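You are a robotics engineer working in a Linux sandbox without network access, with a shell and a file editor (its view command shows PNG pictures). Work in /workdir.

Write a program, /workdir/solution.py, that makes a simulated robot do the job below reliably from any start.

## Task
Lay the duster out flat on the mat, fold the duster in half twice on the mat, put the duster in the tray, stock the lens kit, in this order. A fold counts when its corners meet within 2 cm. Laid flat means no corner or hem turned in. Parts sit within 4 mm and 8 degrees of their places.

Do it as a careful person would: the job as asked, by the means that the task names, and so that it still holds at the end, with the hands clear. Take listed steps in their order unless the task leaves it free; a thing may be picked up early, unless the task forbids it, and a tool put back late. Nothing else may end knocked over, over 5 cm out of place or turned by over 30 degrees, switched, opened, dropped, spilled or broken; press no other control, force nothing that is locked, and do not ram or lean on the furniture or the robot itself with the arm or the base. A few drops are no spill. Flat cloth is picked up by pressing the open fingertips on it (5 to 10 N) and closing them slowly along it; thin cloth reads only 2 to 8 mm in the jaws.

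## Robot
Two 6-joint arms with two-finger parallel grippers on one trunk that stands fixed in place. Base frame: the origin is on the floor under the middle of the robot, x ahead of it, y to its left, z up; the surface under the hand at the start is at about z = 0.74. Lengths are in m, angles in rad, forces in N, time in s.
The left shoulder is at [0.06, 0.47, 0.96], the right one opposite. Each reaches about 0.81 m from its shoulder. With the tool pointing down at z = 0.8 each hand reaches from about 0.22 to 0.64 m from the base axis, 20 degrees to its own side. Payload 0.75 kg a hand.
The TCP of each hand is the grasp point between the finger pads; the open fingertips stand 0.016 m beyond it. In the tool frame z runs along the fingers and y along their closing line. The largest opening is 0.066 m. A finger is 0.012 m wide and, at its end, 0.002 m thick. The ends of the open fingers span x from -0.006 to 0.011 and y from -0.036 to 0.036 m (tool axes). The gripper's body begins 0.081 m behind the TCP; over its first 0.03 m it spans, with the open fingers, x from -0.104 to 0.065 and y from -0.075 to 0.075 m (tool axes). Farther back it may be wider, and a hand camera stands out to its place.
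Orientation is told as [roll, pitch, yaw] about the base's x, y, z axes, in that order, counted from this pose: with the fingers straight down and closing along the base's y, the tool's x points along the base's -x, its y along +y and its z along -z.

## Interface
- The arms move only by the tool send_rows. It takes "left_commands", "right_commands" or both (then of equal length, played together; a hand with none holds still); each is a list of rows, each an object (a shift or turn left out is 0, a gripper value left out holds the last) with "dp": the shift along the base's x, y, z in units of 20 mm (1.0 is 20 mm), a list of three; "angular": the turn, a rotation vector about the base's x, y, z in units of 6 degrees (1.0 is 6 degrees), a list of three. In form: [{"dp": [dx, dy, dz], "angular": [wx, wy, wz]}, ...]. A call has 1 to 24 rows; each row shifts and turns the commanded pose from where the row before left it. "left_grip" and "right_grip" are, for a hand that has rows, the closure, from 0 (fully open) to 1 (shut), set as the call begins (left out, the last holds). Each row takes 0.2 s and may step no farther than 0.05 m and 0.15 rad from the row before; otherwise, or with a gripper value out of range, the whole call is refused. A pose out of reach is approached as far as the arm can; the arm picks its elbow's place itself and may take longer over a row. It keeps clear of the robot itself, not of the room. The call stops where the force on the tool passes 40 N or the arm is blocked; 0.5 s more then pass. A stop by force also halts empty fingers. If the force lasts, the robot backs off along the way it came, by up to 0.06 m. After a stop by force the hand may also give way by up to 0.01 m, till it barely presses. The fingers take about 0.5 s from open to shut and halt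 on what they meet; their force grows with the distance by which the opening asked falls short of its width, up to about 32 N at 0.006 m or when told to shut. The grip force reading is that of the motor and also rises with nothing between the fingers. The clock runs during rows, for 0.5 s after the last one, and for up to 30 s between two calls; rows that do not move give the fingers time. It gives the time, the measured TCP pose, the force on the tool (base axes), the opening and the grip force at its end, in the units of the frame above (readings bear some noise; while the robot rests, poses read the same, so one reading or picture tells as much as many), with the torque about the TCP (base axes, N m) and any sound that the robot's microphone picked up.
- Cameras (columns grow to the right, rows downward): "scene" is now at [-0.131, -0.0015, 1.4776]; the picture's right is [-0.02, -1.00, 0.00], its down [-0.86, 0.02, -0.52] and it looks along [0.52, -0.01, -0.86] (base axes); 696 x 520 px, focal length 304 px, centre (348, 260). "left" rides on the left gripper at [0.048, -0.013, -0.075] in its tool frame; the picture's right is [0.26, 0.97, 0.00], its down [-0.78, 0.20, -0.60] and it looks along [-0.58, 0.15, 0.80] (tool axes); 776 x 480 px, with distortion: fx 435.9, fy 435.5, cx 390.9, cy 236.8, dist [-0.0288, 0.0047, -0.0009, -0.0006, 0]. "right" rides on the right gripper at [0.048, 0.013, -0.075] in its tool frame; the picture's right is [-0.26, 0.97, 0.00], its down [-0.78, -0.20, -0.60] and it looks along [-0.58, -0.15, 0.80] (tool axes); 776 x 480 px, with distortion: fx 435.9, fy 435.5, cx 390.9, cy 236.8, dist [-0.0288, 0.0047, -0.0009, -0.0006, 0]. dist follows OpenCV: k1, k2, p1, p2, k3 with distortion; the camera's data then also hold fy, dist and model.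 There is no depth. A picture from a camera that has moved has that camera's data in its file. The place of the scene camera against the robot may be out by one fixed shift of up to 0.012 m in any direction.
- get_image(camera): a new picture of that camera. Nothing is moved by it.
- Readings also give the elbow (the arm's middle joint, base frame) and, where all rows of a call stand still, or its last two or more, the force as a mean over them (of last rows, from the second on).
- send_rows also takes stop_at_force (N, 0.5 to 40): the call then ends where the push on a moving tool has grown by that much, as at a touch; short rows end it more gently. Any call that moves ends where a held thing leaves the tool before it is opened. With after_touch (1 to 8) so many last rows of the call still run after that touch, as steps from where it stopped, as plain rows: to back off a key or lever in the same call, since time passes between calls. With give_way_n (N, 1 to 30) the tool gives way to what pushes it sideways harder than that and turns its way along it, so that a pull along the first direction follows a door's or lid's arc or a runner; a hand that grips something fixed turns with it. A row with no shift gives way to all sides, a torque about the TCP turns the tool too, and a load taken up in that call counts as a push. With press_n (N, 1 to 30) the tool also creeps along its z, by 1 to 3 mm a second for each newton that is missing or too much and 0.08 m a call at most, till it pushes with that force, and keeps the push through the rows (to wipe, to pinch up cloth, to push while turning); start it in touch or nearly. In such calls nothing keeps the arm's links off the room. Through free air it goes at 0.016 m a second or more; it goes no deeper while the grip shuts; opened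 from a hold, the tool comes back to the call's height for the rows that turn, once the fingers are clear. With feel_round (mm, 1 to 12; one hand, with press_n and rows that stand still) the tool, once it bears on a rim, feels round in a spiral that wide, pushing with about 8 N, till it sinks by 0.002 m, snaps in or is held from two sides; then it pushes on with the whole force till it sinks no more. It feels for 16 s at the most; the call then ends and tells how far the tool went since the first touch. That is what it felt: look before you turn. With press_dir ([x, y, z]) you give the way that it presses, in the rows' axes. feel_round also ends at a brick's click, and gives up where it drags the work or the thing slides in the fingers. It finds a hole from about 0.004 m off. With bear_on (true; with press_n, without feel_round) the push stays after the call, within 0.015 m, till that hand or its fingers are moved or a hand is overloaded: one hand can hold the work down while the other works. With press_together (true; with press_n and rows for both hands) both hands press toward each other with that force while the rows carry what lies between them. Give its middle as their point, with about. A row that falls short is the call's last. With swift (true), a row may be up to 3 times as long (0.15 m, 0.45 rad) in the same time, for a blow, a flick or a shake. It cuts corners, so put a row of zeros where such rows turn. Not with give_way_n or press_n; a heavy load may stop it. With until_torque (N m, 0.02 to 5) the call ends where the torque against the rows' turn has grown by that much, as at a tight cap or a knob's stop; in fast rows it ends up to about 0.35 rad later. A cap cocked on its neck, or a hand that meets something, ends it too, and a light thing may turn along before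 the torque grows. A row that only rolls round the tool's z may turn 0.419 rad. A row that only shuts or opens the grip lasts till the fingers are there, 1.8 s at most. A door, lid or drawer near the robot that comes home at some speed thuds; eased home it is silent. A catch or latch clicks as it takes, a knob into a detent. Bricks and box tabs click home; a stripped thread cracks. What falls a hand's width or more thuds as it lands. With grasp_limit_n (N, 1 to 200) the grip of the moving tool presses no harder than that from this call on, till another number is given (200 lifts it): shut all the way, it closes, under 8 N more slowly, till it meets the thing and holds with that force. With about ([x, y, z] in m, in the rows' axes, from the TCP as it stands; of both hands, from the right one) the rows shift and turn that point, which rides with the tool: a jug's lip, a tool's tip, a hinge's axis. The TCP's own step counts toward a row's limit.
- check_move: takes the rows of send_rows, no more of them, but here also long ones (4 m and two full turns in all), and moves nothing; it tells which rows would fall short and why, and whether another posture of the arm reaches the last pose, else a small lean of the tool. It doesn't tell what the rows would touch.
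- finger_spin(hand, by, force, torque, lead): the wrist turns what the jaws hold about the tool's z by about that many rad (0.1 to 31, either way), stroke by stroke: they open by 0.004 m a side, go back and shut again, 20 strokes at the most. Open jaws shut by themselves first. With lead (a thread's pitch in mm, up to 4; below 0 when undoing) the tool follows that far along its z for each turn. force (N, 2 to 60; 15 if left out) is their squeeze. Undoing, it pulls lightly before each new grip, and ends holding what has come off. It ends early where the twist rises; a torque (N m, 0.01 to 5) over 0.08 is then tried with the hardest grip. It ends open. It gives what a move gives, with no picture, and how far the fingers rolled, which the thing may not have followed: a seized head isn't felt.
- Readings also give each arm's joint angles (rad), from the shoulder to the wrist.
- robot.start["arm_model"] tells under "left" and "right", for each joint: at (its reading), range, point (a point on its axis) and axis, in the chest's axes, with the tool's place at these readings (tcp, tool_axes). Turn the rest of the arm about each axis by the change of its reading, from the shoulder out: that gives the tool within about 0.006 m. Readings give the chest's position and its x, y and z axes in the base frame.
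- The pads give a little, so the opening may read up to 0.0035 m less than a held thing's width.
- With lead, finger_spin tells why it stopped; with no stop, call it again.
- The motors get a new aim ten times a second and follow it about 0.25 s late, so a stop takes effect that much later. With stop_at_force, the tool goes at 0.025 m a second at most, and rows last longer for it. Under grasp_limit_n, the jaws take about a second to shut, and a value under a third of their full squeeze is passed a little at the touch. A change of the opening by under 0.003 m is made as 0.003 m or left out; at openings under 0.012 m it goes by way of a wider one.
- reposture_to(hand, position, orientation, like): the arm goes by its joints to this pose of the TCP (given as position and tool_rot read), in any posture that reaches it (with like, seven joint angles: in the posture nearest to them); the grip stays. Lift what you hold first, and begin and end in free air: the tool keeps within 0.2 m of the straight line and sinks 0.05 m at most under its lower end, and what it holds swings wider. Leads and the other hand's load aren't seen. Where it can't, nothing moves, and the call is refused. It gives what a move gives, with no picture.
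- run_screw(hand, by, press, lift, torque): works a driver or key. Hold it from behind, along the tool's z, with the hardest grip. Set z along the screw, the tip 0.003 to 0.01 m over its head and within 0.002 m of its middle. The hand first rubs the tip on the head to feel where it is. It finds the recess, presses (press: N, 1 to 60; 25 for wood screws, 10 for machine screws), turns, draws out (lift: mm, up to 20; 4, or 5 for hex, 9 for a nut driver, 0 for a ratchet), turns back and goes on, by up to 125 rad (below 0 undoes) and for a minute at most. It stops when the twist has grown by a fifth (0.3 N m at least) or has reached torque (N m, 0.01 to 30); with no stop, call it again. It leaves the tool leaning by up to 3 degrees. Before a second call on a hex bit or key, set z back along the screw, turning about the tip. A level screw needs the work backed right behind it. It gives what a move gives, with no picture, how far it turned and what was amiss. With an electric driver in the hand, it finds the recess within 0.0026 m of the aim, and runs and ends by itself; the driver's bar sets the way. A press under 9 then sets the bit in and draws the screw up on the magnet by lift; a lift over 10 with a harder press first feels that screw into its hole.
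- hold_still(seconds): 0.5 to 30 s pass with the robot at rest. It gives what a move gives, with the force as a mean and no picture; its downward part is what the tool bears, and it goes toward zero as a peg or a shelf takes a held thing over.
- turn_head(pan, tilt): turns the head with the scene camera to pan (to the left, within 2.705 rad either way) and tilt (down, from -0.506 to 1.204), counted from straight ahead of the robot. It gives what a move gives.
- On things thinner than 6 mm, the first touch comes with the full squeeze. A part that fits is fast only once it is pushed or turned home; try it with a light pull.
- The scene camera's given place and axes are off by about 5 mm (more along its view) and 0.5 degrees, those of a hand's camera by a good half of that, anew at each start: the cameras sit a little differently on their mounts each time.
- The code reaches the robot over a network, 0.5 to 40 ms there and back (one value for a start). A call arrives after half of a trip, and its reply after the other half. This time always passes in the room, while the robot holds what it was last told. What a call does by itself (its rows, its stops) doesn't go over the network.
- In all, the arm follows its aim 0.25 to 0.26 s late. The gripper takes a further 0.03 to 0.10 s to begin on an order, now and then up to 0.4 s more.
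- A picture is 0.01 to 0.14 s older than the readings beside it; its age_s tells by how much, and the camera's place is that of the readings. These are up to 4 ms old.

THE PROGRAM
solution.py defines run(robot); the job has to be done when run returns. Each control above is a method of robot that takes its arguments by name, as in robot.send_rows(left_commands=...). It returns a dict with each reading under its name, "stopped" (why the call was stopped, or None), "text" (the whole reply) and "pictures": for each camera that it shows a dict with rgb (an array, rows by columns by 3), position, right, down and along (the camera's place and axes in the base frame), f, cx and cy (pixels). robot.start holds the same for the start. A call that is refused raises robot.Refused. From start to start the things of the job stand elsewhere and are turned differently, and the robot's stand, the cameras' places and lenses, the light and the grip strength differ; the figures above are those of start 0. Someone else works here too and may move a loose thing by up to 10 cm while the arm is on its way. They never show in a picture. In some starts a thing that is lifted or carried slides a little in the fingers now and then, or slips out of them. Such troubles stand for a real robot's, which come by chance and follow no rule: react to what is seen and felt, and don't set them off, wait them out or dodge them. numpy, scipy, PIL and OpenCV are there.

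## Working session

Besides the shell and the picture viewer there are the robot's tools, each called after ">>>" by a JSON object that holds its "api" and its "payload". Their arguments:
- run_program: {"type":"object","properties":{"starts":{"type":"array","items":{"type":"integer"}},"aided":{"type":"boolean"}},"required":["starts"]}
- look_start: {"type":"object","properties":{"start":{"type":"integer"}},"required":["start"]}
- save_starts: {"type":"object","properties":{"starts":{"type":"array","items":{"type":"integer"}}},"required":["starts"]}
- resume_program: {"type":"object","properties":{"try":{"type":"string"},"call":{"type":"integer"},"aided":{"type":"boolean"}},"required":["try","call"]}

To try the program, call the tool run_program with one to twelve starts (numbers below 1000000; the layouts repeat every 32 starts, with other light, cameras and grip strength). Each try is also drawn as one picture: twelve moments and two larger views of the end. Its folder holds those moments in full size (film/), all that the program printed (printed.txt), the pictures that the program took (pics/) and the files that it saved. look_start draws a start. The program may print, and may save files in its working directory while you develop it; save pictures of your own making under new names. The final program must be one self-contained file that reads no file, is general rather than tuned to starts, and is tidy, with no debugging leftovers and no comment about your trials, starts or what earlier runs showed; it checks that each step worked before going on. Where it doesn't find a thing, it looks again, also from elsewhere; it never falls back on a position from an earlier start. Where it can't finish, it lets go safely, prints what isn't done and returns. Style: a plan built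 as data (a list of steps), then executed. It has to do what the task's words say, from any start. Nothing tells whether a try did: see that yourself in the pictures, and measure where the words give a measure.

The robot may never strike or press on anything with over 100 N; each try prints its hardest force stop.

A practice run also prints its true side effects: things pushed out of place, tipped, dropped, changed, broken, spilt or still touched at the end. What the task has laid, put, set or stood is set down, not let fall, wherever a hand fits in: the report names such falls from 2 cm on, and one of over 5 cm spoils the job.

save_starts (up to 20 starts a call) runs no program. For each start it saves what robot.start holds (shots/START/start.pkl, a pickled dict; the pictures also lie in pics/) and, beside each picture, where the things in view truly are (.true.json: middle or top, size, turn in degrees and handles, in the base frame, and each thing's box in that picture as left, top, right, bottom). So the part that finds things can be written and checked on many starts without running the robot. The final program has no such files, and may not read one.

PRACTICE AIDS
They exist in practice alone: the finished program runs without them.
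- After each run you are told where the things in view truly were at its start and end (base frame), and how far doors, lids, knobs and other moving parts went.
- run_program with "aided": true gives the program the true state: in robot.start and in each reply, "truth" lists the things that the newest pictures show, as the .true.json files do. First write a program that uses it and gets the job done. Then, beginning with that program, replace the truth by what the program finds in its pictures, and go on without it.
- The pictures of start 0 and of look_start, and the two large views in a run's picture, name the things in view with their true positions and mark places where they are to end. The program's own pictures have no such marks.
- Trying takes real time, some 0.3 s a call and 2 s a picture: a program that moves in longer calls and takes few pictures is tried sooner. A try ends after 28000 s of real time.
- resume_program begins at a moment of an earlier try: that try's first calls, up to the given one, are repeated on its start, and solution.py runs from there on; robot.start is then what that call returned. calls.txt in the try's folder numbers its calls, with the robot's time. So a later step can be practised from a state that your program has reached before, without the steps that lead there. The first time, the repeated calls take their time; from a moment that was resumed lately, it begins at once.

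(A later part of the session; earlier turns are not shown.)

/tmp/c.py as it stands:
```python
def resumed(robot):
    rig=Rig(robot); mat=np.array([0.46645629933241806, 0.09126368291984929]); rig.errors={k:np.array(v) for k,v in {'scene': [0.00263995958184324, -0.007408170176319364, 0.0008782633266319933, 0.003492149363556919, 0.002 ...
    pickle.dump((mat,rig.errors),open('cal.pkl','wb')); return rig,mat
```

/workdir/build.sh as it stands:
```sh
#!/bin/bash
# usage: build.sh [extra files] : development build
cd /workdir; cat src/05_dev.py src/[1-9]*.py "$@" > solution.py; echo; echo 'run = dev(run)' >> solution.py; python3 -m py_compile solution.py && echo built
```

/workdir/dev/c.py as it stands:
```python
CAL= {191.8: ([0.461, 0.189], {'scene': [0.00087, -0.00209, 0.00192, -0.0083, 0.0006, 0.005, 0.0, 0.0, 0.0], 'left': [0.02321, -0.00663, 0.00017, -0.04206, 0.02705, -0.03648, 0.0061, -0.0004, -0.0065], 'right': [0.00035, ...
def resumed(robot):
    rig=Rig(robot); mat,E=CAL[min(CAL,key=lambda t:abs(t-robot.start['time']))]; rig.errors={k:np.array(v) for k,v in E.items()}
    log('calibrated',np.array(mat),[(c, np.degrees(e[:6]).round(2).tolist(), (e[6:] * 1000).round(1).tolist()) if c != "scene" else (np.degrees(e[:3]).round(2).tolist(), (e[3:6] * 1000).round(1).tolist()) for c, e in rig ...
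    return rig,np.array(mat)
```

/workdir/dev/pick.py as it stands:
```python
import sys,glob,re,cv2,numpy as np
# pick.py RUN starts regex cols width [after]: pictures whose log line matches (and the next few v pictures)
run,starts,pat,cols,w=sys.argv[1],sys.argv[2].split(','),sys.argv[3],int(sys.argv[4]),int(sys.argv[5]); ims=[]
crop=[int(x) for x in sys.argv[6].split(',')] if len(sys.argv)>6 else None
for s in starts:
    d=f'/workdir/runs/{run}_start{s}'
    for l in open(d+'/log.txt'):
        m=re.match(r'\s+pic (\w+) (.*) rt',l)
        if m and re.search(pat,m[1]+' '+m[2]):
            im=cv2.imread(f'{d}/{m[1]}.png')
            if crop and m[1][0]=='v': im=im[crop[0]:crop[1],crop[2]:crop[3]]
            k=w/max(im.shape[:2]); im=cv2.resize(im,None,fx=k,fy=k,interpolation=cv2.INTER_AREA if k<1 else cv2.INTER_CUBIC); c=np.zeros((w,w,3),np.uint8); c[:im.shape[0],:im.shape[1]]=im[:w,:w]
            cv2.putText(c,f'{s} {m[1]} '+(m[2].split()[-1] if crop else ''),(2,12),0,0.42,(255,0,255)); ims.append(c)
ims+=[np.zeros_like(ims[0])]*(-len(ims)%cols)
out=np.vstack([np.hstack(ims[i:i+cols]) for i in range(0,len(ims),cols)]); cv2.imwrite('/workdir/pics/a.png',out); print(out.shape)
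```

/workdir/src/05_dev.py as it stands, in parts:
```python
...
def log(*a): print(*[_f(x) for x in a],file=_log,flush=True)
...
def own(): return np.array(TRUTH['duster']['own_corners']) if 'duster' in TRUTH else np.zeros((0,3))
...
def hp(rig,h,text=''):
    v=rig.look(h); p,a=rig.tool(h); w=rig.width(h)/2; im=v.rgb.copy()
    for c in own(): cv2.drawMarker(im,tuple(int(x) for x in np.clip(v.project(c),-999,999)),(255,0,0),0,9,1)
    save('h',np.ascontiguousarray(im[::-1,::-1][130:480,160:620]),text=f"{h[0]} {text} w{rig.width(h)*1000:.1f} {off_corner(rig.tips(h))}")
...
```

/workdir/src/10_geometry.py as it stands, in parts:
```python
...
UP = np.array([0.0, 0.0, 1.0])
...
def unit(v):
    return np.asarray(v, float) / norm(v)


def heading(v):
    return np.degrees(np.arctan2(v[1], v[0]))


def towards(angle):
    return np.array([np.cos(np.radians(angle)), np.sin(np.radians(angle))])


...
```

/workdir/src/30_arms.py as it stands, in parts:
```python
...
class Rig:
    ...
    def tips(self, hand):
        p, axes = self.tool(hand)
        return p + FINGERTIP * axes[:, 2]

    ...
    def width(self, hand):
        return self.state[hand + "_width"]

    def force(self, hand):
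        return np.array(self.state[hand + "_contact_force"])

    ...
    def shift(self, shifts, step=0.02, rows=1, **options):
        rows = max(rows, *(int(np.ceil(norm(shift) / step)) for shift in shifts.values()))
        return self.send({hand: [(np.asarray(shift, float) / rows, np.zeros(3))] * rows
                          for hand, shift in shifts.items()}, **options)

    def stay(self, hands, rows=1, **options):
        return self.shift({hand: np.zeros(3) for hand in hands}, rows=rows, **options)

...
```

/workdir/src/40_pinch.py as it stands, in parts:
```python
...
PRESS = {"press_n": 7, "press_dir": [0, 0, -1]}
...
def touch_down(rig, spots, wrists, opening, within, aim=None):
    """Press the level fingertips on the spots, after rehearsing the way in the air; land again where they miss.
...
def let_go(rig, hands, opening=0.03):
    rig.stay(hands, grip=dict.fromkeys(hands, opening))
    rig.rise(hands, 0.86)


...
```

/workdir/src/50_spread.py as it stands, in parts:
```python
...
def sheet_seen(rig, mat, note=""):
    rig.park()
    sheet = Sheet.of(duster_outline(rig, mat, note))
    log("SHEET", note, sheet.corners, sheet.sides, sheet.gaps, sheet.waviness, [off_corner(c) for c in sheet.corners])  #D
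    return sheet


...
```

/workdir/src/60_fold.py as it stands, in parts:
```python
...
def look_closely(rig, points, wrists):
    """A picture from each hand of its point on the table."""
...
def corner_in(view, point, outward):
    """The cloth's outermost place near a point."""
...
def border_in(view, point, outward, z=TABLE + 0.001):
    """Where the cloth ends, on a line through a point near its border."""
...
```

View /workdir/pics/a.png

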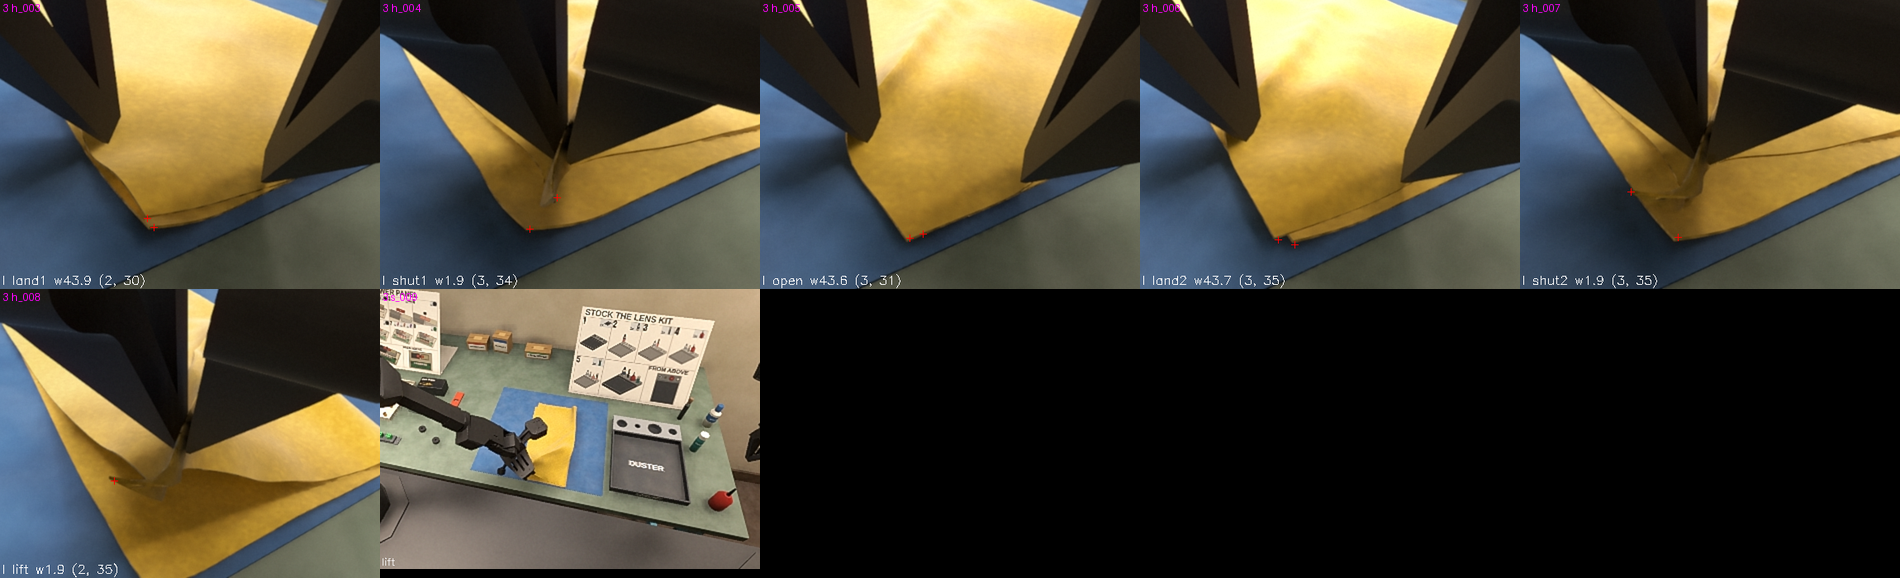

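```bash
cd /workdir && cat > dev/w2.py <<'EOF'
MAXCALLS[0]=200
def rel(c0): return ((own()-c0)*1000).round().astype(int).tolist()
def shut(rig,h,P=PRESS):
    rig.stay([h],grip={h:0},grasp_limit_n=30,**P); rig.stay([h],**P)
def trial(rig,name,spot,W,opening,P=PRESS,h='left'):
    touch_down(rig,{h:spot},{h:W},opening,0.002)
    if P is not PRESS: z=rig.tips(h)[2]; rig.stay([h],rows=5,**P); log('R sink',rig.tips(h)[2]-z,rig.force(h))
    hp(rig,h,name); c0=own()
    shut(rig,h,P); hp(rig,h,'shut'); log('R',name,'shut',rel(c0),rig.width(h))
    rig.shift({h:0.035*UP},grasp_limit_n=200); hp(rig,h,'lift'); log('R',name,'lift',rel(c0),rig.width(h))
    rig.shift({h:-0.028*UP}); let_go(rig,[h],0.05)
def run(robot):
    rig,mat=resumed(robot); sheet=sheet_seen(rig,mat,'once'); log('C0',own()); h='left'
    inward=unit(unit(sheet.corners[0]-sheet.corners[3])+unit(sheet.corners[2]-sheet.corners[3])); y=heading(inward)
    def corner(W): return corner_in(look_closely(rig,{h:sheet.corners[3]},{h:W})[h],sheet.corners[3],-inward)
    W=(y,25); trial(rig,'outside25',corner(W)+0.022*inward,W,0.058)
    W=(y,25); trial(rig,'hard',corner(W)+0.025*inward,W,0.044,dict(PRESS,press_n=24))
    W=(y,3); trial(rig,'outside3',corner(W)+0.021*inward,W,0.064)
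    W=(0,15); mid=(sheet.corners[0]+sheet.corners[3])/2
    b=border_in(look_closely(rig,{h:mid},{h:W})[h],mid,towards(90)); trial(rig,'edge',b+[0,0.007-0.025],W,0.05)
EOF
./build.sh /tmp/c.py dev/w2.py
```

```text
built
```

>>> {"api": "resume_program", "payload": {"try": "072_start3", "call": 160, "aided": true}}

```text
start 3: the program ran to its end; ended at 312 s after 78 calls; force stops 0; side effects: none; picture: runs/074_start3/film.png
truly, at the start (base frame, m): duster middle [0.411, 0.043, 0.76], its own corners [[0.383, 0.104, 0.741], [0.418, 0.064, 0.759], [0.461, -0.078, 0.742], [0.361, 0.016, 0.746]], 20% lying open; mat top [0.463, 0.089, 0.741], turned -90.0 degrees; tray top [0.403, -0.236, 0.744], turned -90.0 degrees; lens spray bottle middle [0.622, -0.447, 0.788], turned 27.0 degrees; lens brush middle [0.629, -0.357, 0.79], turned -71.0 degrees; air blower middle [0.317, -0.422, 0.79], turned -60.0 degrees; swab tube middle [0.501, -0.386, 0.78], turned 1.0 degrees; tray middle [0.435, -0.236, 0.752], turned -90.0 degrees
truly, at the end (base frame, m): duster middle [0.413, 0.075, 0.747], its own corners [[0.55, 0.16, 0.742], [0.51, 0.176, 0.741], [0.266, 0.132, 0.758], [0.288, 0.131, 0.741]], 43% lying open; mat top [0.463, 0.089, 0.741], turned -90.0 degrees; tray top [0.403, -0.236, 0.744], turned -90.0 degrees; lens spray bottle middle [0.622, -0.447, 0.788], turned 27.0 degrees; lens brush middle [0.629, -0.357, 0.79], turned -71.0 degrees; air blower middle [0.317, -0.422, 0.79], turned -60.0 degrees; swab tube middle [0.501, -0.386, 0.78], turned 1.0 degrees; thumb nut middle [0.423, 0.434, 0.747], turned -90.0 degrees; thumb nut middle [0.348, 0.434, 0.747], turned -90.0 degrees; clamp bar middle [0.538, 0.439,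 0.744], turned 0.0 degrees; tray middle [0.435, -0.236, 0.752], turned -90.0 degrees; thumb nut middle [0.383, 0.499, 0.747], turned -90.0 degrees; supply module middle [0.473, 0.544, 0.761], turned -95.0 degrees; leaflet middle [0.769, -0.169, 0.873], turned -90.0 degrees; backup battery middle [0.573, 0.544, 0.761], turned -86.0 degrees
```

```bash
cd /workdir; grep -E '^(R |C0|W |TOUCH|CORNER|Trace|  File|\w*Error)' runs/074_start3/log.txt | cut -c1-200; python3 dev/m.py 074_3 6 320 h,s
```

```text
C0 [[0.596, 0.139, 0.743], [0.588, 0.139, 0.743], [0.281, 0.137, 0.744], [0.278, 0.136, 0.744]]
CORNER [0.28, 0.143] [0.279, 0.135] [1.2, -0.6]
TOUCH ['left', [1.9, -4.6], [-0.8, -0.5, -0.1], [-1.4, 2.4, 2.0]]
TOUCH ['left', [-1.3, 0.8], [0.6, 0.8, -0.0], [-8.3, 10.6, 17.9]]
R outside25 shut [[-19, 10, -1], [-20, 9, 0], [2, -8, 19], [7, -5, 5]] 0.0025
R outside25 lift [[-19, 10, -1], [-21, 10, -1], [-3, -6, 43], [3, -2, 27]] 0.0024
CORNER [0.28, 0.143] [0.297, 0.138] [4.9, -4.1]
TOUCH ['left', [-1.1, -0.3], [0.6, 0.4, -0.1], [-5.1, 4.8, 11.1]]
R sink -0.0001 [-11.6, 14.1, 28.0]
R hard shut [[-25, 11, 0], [-22, 11, 0], [-6, -18, -5], [-3, -10, -7]] 0.0068
R hard lift [[-25, 11, 0], [-21, 11, 1], [-5, 1, 7], [-11, -12, 9]] 0.0025
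CORNER [0.28, 0.143] [0.272, 0.114] [2.7, 2.7]
TOUCH ['left', [-1.4, 0.4], [0.1, -0.0, -0.6], [-3.5, 3.5, 8.6]]
R outside3 shut [[0, 0, 0], [-6, 3, -2], [3, 10, 14], [-1, -1, 0]] 0.0024
R outside3 lift [[0, 0, 0], [-8, 4, -2], [-4, 13, 35], [-3, -2, 0]] 0.0023
TOUCH ['left', [-2.5, 1.8], [0.3, 0.4, 0.1], [-4.2, 3.0, 7.4]]
TOUCH ['left', [-0.2, 0.6], [0.0, 0.2, 0.0], [-3.1, 2.5, 9.1]]
R edge shut [[-3, 0, -1], [-16, 12, 0], [6, 11, 1], [0, 1, 0]] 0.0019
R edge lift [[-2, 0, 0], [-26, 15, 0], [6, 12, 1], [0, 1, 0]] 0.0019
(1920, 486)
```

View /workdir/pics/a.png

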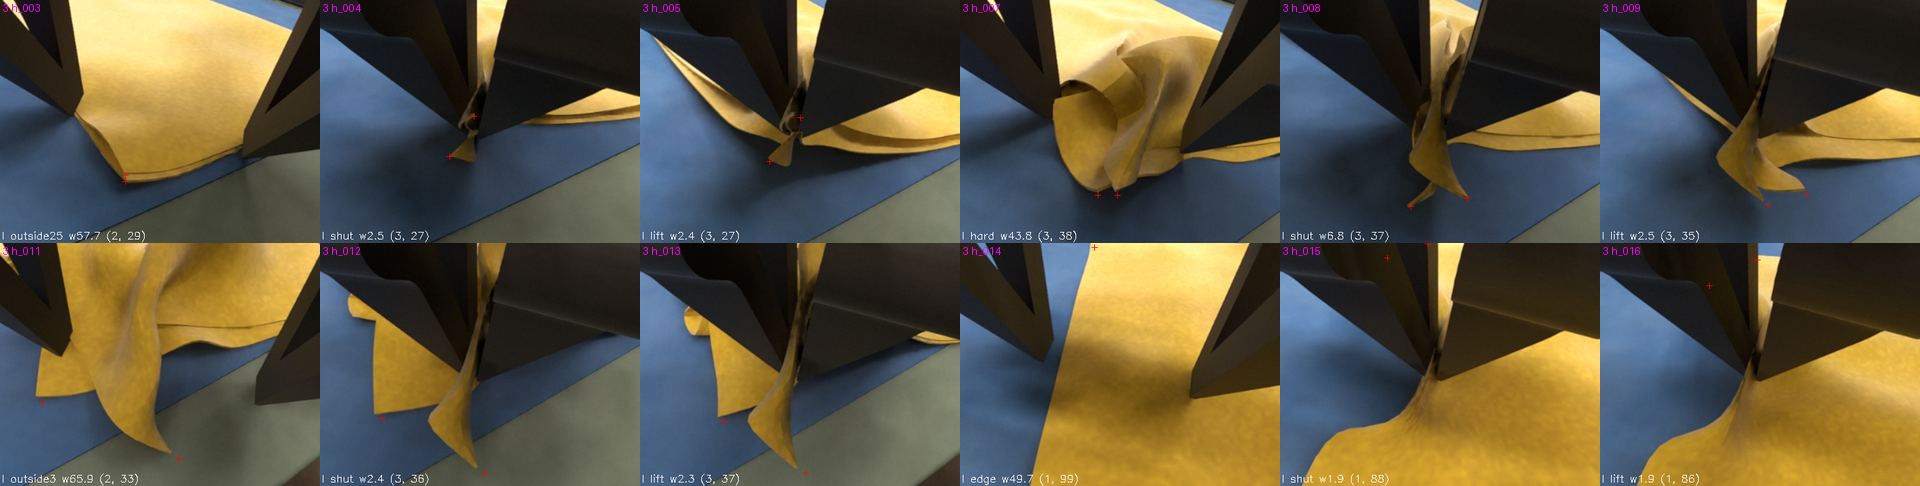

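```bash
cd /workdir && cat > dev/f1.py <<'EOF'
import sys,re,ast,glob,numpy as np
from numpy.linalg import norm
I=lambda a:(np.array(a)*1000).round().astype(int).tolist()
for run in sys.argv[1:]:
  for f in sorted(glob.glob(f'/workdir/runs/{run}_start*/log.txt')):
    on=False
    for l in open(f):
        if l.startswith('STEP'): on='once' in l; c0=None; out=[f.split('/')[-2]]; tips={}
        if not on: continue
        m=re.search(r'\[\[[-\d., ]+\](, \[[-\d., ]+\]){3}\]',l)
        if not m or not l.startswith(('TOP before','SHUT','HUNG','DOWN','TOP doubled')): continue
        c=np.array(ast.literal_eval(m[0]))
        if c0 is None:
            c0=c; o=[np.argmax(c[:,:2]@d) for d in ([1,1],[-1,1],[1,-1],[-1,-1])]; out.append('open '+re.search(r'\]\], ([\d.]+)',l)[1]); continue
        c=c[o]
        if l.startswith('SHUT'):
            h=l.split()[2]; t=np.array(ast.literal_eval(re.search(r'\[[-\d., ]+\]',l)[0])); k=0 if h=='left' else 2
            out.append(f"{h[0]} w{float(l.split()[3])*1000:.1f} far/near {I(norm(c[k:k+2,:2]-t[:2],axis=1))} mid0 {I(t[0]-c0[o][k:k+2,0].mean())}")
        elif l.startswith('HUNG'): out.append(f'hung dz {I([c[0,2]-c[1,2],c[2,2]-c[3,2]])} dx {I([c[0,0]-c[1,0],c[2,0]-c[3,0]])}')
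        elif l.startswith('TOP'): out.append(f'end {I(c[0]-c[1])} {I(c[2]-c[3])}'); print(' | '.join(out)); on=False
EOF
python3 dev/f1.py 071 072 | cut -c1-260
```

```text
071_start0 | open 1.0 | l w1.6 far/near [143, 140] mid0 1 | r w2.3 far/near [144, 141] mid0 3 | hung dz [-4, -4] dx [-1, -2] | end [-1, 2, -3] [-3, -2, 0]
071_start1 | open 0.99 | l w2.2 far/near [146, 131] mid0 -3 | r w1.9 far/near [143, 139] mid0 -1 | hung dz [-1, 0] dx [5, 14] | end [7, 3, -10] [3, -5, -2]
071_start12 | open 1.0 | l w2.0 far/near [135, 147] mid0 7 | r w2.0 far/near [137, 149] mid0 5 | hung dz [1, -3] dx [4, 2] | end [3, -3, -12] [-1, -1, -2]
071_start14 | open 0.99 | l w2.9 far/near [141, 145] mid0 3 | r w2.6 far/near [139, 139] mid0 -1 | hung dz [-1, -21] dx [4, 0] | end [1, 2, -1] [-3, 3, -1]
071_start2 | open 0.99 | l w1.5 far/near [141, 141] mid0 2 | r w2.0 far/near [140, 142] mid0 2 | hung dz [-4, -12] dx [0, -4] | end [1, 1, -1] [-4, -5, -1]
071_start3 | open 0.95 | l w2.2 far/near [143, 140] mid0 4 | r w2.2 far/near [140, 142] mid0 4 | hung dz [1, -10] dx [1, 7] | end [-2, 1, 0] [1, -3, -4]
071_start5 | open 1.0 | l w2.3 far/near [143, 115] mid0 -4 | r w9.4 far/near [150, 123] mid0 -4 | hung dz [-16, -11] dx [0, 6] | end [5, 11, -5] [2, 15, -6]
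071_start6 | open 0.97 | l w2.0 far/near [142, 137] mid0 2 | r w2.0 far/near [139, 145] mid0 -1 | hung dz [-2, -7] dx [10, 9] | end [11, -4, -9] [3, 0, -1]
072_start0 | open 0.96 | l w1.6 far/near [148, 126] mid0 -5 | r w2.3 far/near [142, 141] mid0 -1 | hung dz [-35, -4] dx [-23, -17] | end [-24, 34, -2] [-20, -3, -9]
072_start1 | open 0.97 | l w1.9 far/near [144, 135] mid0 -2 | r w1.9 far/near [145, 139] mid0 -2 | hung dz [-2, -10] dx [-7, -4] | end [-9, 0, -1] [-10, -3, -8]
072_start12 | open 0.98 | l w2.0 far/near [137, 143] mid0 6 | r w1.8 far/near [149, 143] mid0 5 | hung dz [-1, -22] dx [-3, -6] | end [-6, 0, -4] [-9, -9, 0]
072_start12 | open 1.0 | l w2.2 far/near [135, 146] mid0 7 | r w2.2 far/near [138, 148] mid0 3 | hung dz [3, -4] dx [3, 6] | end [5, -10, -8] [6, 1, -3]
072_start2 | open 1.0 | l w2.0 far/near [141, 144] mid0 4 | r w2.2 far/near [138, 141] mid0 2 | hung dz [2, -7] dx [6, 19] | end [5, -4, 0] [-4, 0, -1]
072_start3 | open 0.98 | l w7.4 far/near [144, 127] mid0 4 | r w2.2 far/near [141, 145] mid0 3 | hung dz [-1, -4] dx [11, 6] | end [8, 0, 0] [-3, -1, 0]
072_start30 | open 0.96 | l w2.0 far/near [134, 119] mid0 9 | r w1.6 far/near [111, 163] mid0 15 | hung dz [-34, 19] dx [-9, 14] | end [-12, 25, -12] [-7, -10, -10]
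072_start4 | open 1.0 | l w1.9 far/near [134, 144] mid0 5 | r w1.9 far/near [138, 143] mid0 4 | hung dz [-4, -8] dx [0, -4] | end [-1, 3, 1] [-8, -4, -1]
072_start5 | open 1.0 | l w2.3 far/near [145, 136] mid0 -4 | r w2.3 far/near [149, 112] mid0 -4 | hung dz [3, -9] dx [0, 0] | end [6, 0, -2] [3, 17, -1]
072_start6 | open 0.96 | l w1.7 far/near [139, 119] mid0 3 | r w2.0 far/near [144, 143] mid0 1 | hung dz [-16, -7] dx [-4, -2] | end [-2, 9, -4] [-5, 4, -5]
072_start9 | open 0.99 | l w1.7 far/near [123, 135] mid0 1 | r w2.4 far/near [145, 143] mid0 1 | hung dz [12, -3] dx [10, 16] | end [13, -24, -12] [13, -2, -2]
```

```bash
cd /workdir && python3 dev/pick.py 072 0,1,5,6,9,30,12,2,4 'v_.*(before|doubled)' 8 240 70,370,70,370
```

```text
(960, 1920, 3)
```

View /workdir/pics/a.png

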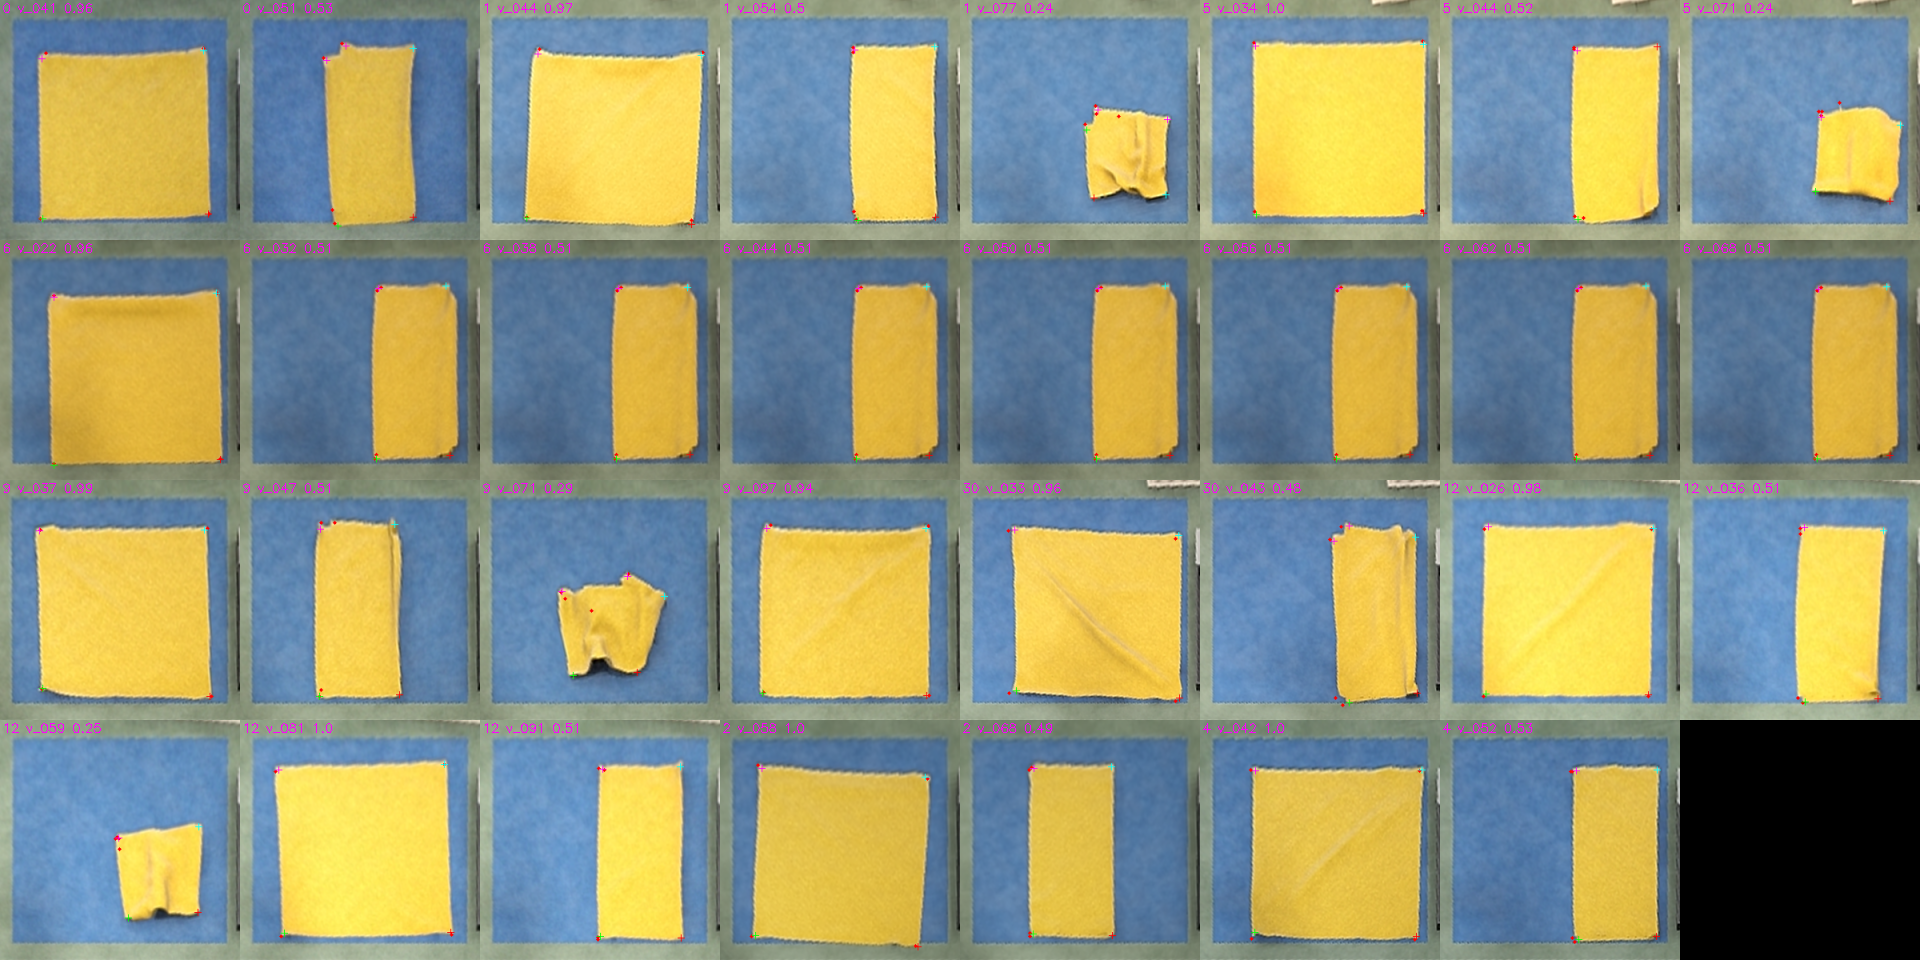

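```bash
cd /workdir; wc -l src/*; cat build.sh; cat src/10_geometry.py src/20_pictures.py
```

```text
   79 src/05_dev.py
  135 src/10_geometry.py
  161 src/20_pictures.py
   54 src/25_fitting.py
  200 src/30_arms.py
  267 src/40_pinch.py
  433 src/50_spread.py
  180 src/60_fold.py
  175 src/75_kitsight.py
  251 src/80_kit.py
   47 src/85_tray.py
   57 src/90_plan.py
 2039 total
#!/bin/bash
# usage: build.sh [extra files] : development build
cd /workdir; cat src/05_dev.py src/[1-9]*.py "$@" > solution.py; echo; echo 'run = dev(run)' >> solution.py; python3 -m py_compile solution.py && echo built
"""Spread the duster, fold it twice, lay it in the tray and stock the lens kit.

Lengths are in metres, angles in degrees, places in the base frame.  A hand's
pose is (x, y, z, yaw, lean_x, lean_y): the jaws close at right angles to the
heading yaw, and the fingers lean from straight down towards (lean_x, lean_y).
"""
from dataclasses import dataclass
from functools import partial
from itertools import permutations

import cv2
import numpy as np
from numpy.linalg import norm
from scipy.ndimage import gaussian_filter1d, minimum_filter1d
from scipy.optimize import least_squares
from scipy.spatial.transform import Rotation

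HANDS = ("left", "right")
SIDE_OF = {"left": 1, "right": -1}
SHOULDER = {"left": np.array([0.06, 0.47, 0.96]), "right": np.array([0.06, -0.47, 0.96])}
UPPER_ARM, FOREARM, WRIST_TO_TCP = 0.3059, 0.3, 0.2
FINGERTIP, FULL_OPENING = 0.016, 0.066
PARKED = {"left": (0.25, 0.45, 1.05, -10, 10, 0), "right": (0.25, -0.33, 1.05, 30, 9, 5)}
POSE_SCALE = np.array([1, 1, 1, 0.002, 0.002, 0.002])
UP = np.array([0.0, 0.0, 1.0])
FINGERS_DOWN = np.diag([-1.0, 1.0, -1.0])

TABLE = 0.741
MAT_HALF = np.array([0.19, 0.20])
SIDE = 0.316


class Failed(Exception):
    """A step could not be done."""


# ---------------------------------------------------------------- geometry

def unit(v):
    return np.asarray(v, float) / norm(v)


def heading(v):
    return np.degrees(np.arctan2(v[1], v[0]))


def towards(angle):
    return np.array([np.cos(np.radians(angle)), np.sin(np.radians(angle))])


def wrap(angle):
    return (angle + 180) % 360 - 180


def at(p, z):
    return np.array([p[0], p[1], z], float)


def bearing(hand, p):
    return heading((p[0] - SHOULDER[hand][0], p[1] - SHOULDER[hand][1]))


def turn(rotvec):
    return Rotation.from_rotvec(rotvec).as_matrix()


def turn_between(a, b):
    return Rotation.from_matrix(b @ a.T).as_rotvec()


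def leaning(lean_x, lean_y):
    return turn(np.radians([lean_y, -lean_x, 0]))


def tool_axes(yaw, lean_x, lean_y):
    return leaning(lean_x, lean_y) @ turn(UP * np.radians(yaw)) @ FINGERS_DOWN


def lowest_edge(axes):
    """Where the fingertips first meet the table, from the TCP."""
    return axes @ [np.interp(-axes[2, 0], [-0.15, 0.15], [-0.003, 0.0075]), 0, FINGERTIP]


def tips_at(p, z, yaw, tilt=0, lean=None):
    """The pose with the fingertips over p at height z, tilted towards the heading lean (or yaw)."""
    wrist = np.r_[yaw, tilt * towards(yaw if lean is None else lean)]
    return np.r_[at(p, z) - lowest_edge(tool_axes(*wrist)), wrist]


def posture(hand, p, axes):
    """Joint angles (rad) for a pose, and the tool's twist per radian of each joint."""
    shoulder, along = SHOULDER[hand], axes[:, 2]
    wrist = p - WRIST_TO_TCP * along
    span = wrist - shoulder
    length = np.clip(norm(span), 0.05, UPPER_ARM + FOREARM - 1e-4)
    outward = unit(at(span, 0))
    sideways = np.cross(UP, outward)
    lean = np.arctan2(span @ outward, span[2]) - np.arccos(
        (UPPER_ARM ** 2 + length ** 2 - FOREARM ** 2) / (2 * UPPER_ARM * length))
    bend = np.arccos((length ** 2 - UPPER_ARM ** 2 - FOREARM ** 2) / (2 * UPPER_ARM * FOREARM))
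    elbow = shoulder + UPPER_ARM * (outward * np.sin(lean) + UP * np.cos(lean))
    forearm = outward * np.sin(lean + bend) + UP * np.cos(lean + bend)
    hinge = unit(np.cross(forearm, along) + 1e-9)
    angles = np.array([
        np.arctan2(span[1], span[0]), lean, bend,
        np.arctan2(sideways @ along, np.cross(sideways, forearm) @ along),
        np.arccos(np.clip(forearm @ along, -1, 1)),
        np.arctan2(np.cross(hinge, axes[:, 1]) @ along, hinge @ axes[:, 1])])
    about = np.array([UP, sideways, sideways, forearm, hinge, along])
    levers = p - np.array([shoulder, shoulder, elbow, wrist, wrist, wrist])
    return angles, np.c_[about, np.cross(about, levers)].T


def reachable(hand, pose, least_bend=0.4):
    """Whether a pose keeps clear of joint limits, full stretch and a straight wrist."""
    angles, _ = posture(hand, np.asarray(pose[:3], float), tool_axes(*pose[3:]))
    roll = 2.7 if pose[2] > 0.9 else 1.5
    return bool(np.all(angles > [-1.7, -1.5, least_bend, -roll, 0.22, -2.85])
                and np.all(angles < [1.7, 1.37, 2.45, roll, 2.05, 2.85]))


def leant(pose, lean):
    """The pose with that much more lean, turned about the fingertips."""
    wrist = pose[3:] + np.r_[0, lean]
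    return np.r_[pose[:3] + FINGERTIP * (tool_axes(*pose[3:]) - tool_axes(*wrist))[:, 2], wrist]


def within_reach(hand, pose):
    """The pose with the least added lean at which it is reachable; high up, with room to spare."""
    outward = towards(bearing(hand, pose))
    for least_bend in (np.interp(pose[2], [0.83, 0.95], [0.4, 0.75]), 0.55, 0.4, 0.25):
        for extra in sorted(range(-40, 82, 2), key=abs):
            if reachable(hand, leant(pose, extra * outward), least_bend):
                return leant(pose, extra * outward)
    return pose


# ---------------------------------------------------------------- pictures

@dataclass
class View:
    """A picture with its camera; the columns of axes are right, down and along."""
    rgb: np.ndarray
    position: np.ndarray
    axes: np.ndarray
    lens: np.ndarray
    distortion: np.ndarray

    @classmethod
    def of(cls, picture):
        lens = [[picture["f"], 0, picture["cx"] - 0.5],
                [0, picture.get("fy", picture["f"]), picture["cy"] - 0.5], [0, 0, 1]]
        return cls(np.ascontiguousarray(picture["rgb"]), np.array(picture["position"], float),
                   np.column_stack([picture["right"], picture["down"], picture["along"]]),
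                   np.array(lens, float), np.array(picture.get("dist", np.zeros(5)), float))

    def moved(self, twist, pivot):
        rotation = turn(twist[:3])
        return View(self.rgb, pivot + twist[3:] + rotation @ (self.position - pivot),
                    rotation @ self.axes, self.lens, self.distortion)

    def in_frame(self, origin, axes):
        return View(self.rgb, (self.position - origin) @ axes, axes.T @ self.axes, self.lens, self.distortion)

    def project(self, points):
        local = (np.asarray(points, float) - self.position) @ self.axes
        depth = np.maximum(local[..., 2], 1e-4)
        x, y = local[..., 0] / depth, local[..., 1] / depth
        k1, k2, p1, p2, k3 = self.distortion
        r2 = np.minimum(x * x + y * y, 3)
        gain = 1 + r2 * (k1 + r2 * (k2 + r2 * k3))
        x, y = (x * gain + 2 * p1 * x * y + p2 * (r2 + 2 * x * x),
                y * gain + 2 * p2 * x * y + p1 * (r2 + 2 * y * y))
        return np.stack([x, y], -1) * self.lens.diagonal()[:2] + self.lens[:2, 2]

    def rays(self, pixels):
        pixels = np.asarray(pixels, float)
        flat = cv2.undistortPoints(pixels.reshape(-1, 1, 2), self.lens, self.distortion)
        return flat.reshape(pixels.shape) @ self.axes[:, :2].T + self.axes[:, 2]

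    def on_plane(self, pixels, z=TABLE):
        rays = self.rays(pixels)
        return self.position + rays * (z - self.position[2]) / rays[..., 2:]

    def from_above(self, centre, half, cell, z=TABLE):
        """The plane at height z round centre, as a map with +x up and +y to the left."""
        steps = half - (np.arange(round(2 * half / cell)) + 0.5) * cell
        grid = np.stack(np.broadcast_arrays(centre[0] + steps[:, None], centre[1] + steps, z), -1)
        pixels = np.clip(self.project(grid), -1e4, 1e4).astype(np.float32)
        return Map(cv2.remap(self.rgb, pixels[..., 0], pixels[..., 1], cv2.INTER_CUBIC),
                   np.asarray(centre[:2]) + half - cell / 2, cell)


@dataclass
class Map:
    rgb: np.ndarray
    origin: np.ndarray
    cell: float

    def places(self, pixels):
        return self.origin - np.asarray(pixels)[..., ::-1] * self.cell

    def pixels(self, places):
        return ((self.origin - np.asarray(places)[..., :2]) / self.cell)[..., ::-1]


def channels(rgb):
    return cv2.split(cv2.GaussianBlur(rgb, (0, 0), 0.8).astype(np.float32) + 1)


def grown(mask, size):
    return cv2.dilate(mask.astype(np.uint8), np.ones((size, size))) > 0


def opened(mask, size):
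    return cv2.morphologyEx(mask.astype(np.uint8), cv2.MORPH_OPEN, np.ones((size, size))) > 0


def largest(mask):
    count, labels, stats, _ = cv2.connectedComponentsWithStats(mask.astype(np.uint8))
    return labels == 1 + np.argmax(stats[1:, 4]) if count > 1 else mask


def pixels_of(mask):
    return np.argwhere(mask)[:, ::-1].astype(float)


def sample(mask, pixels):
    """The mask's values at these pixels; False outside the picture."""
    columns, rows = np.moveaxis(np.clip(np.round(pixels), -1, mask.shape[::-1]).astype(int) + 1, -1, 0)
    return np.pad(mask, 1)[rows, columns]


def duster_mask(rgb):
    r, g, b = channels(rgb)
    return (r - b > 0.30 * r) & (r > g) & (g > 0.62 * r) & (g - b > 0.2 * r) & (r > 50)


def yellower_than_walls(rgb):
    """The duster against the room, whose walls take on the camera's colour cast."""
    r, g, b = channels(rgb)
    yellow = (g - b) / (g + b + 20)
    warm = (r > 0.98 * g) & (g > 0.62 * r)
    return warm & (yellow > np.percentile(yellow[warm & (g > 45)], 35) + 0.12)


@dataclass
class Tip:
    """A convex corner of the cloth's outline."""
    point: np.ndarray
    outward: np.ndarray
    angle: float


def outline_of(chart, mask, spacing=0.002):
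    """The mask's outer border as evenly spaced places."""
    contours, _ = cv2.findContours(mask.astype(np.uint8), cv2.RETR_EXTERNAL, cv2.CHAIN_APPROX_NONE)
    border = chart.places(max(contours, key=len)[:, 0])
    border = gaussian_filter1d(border, 1.5, axis=0, mode="wrap")
    border = np.vstack([border, border[:1]])
    along = np.r_[0, np.cumsum(norm(np.diff(border, axis=0), axis=1))]
    even = np.arange(0, along[-1], spacing)
    return np.column_stack([np.interp(even, along, coordinate) for coordinate in border.T])


def tips_of(outline, arm=13, bluntest=140):
    """The corners of an outline, each measured between the points arm steps before and after it."""
    before, after = np.roll(outline, arm, 0) - outline, np.roll(outline, -arm, 0) - outline
    sense = np.sign(cv2.contourArea(outline.astype(np.float32), oriented=True))
    angles = sense * (heading(before.T) - heading(after.T)) % 360
    sharpest = minimum_filter1d(angles, arm + 1, mode="wrap")
    return [Tip(outline[i], -unit(unit(before[i]) + unit(after[i])), angles[i])
            for i in np.flatnonzero((angles == sharpest) & (angles < bluntest))]


def mat_mask(rgb):
    r, g, b = channels(rgb)
    return largest(opened((b > 1.08 * g) & (b > 1.3 * r) & (b > 50), 3))


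def mat_border(rgb):
    """Pixels where the mat meets the bare table."""
    r, g, b = channels(rgb)
    mat = mat_mask(rgb)
    bare = opened((g > 1.03 * b) & (g > 0.97 * r) & (g > 60), 5)
    border = mat & grown(~mat, 3) & grown(bare, 9) & ~grown(duster_mask(rgb), 17)
    pixels = pixels_of(border)
    return pixels[::max(1, len(pixels) // 150)]


def off_border(view, pixels, mat):
    """How far, in pixels, seen points are from the mat's outline."""
    points = view.on_plane(pixels)
    gap = np.max(np.abs(points[:, :2] - mat) - MAT_HALF, axis=1)
    sight = points - view.position
    return gap * view.lens[0, 0] * -sight[:, 2] / np.sum(sight ** 2, axis=1)
```

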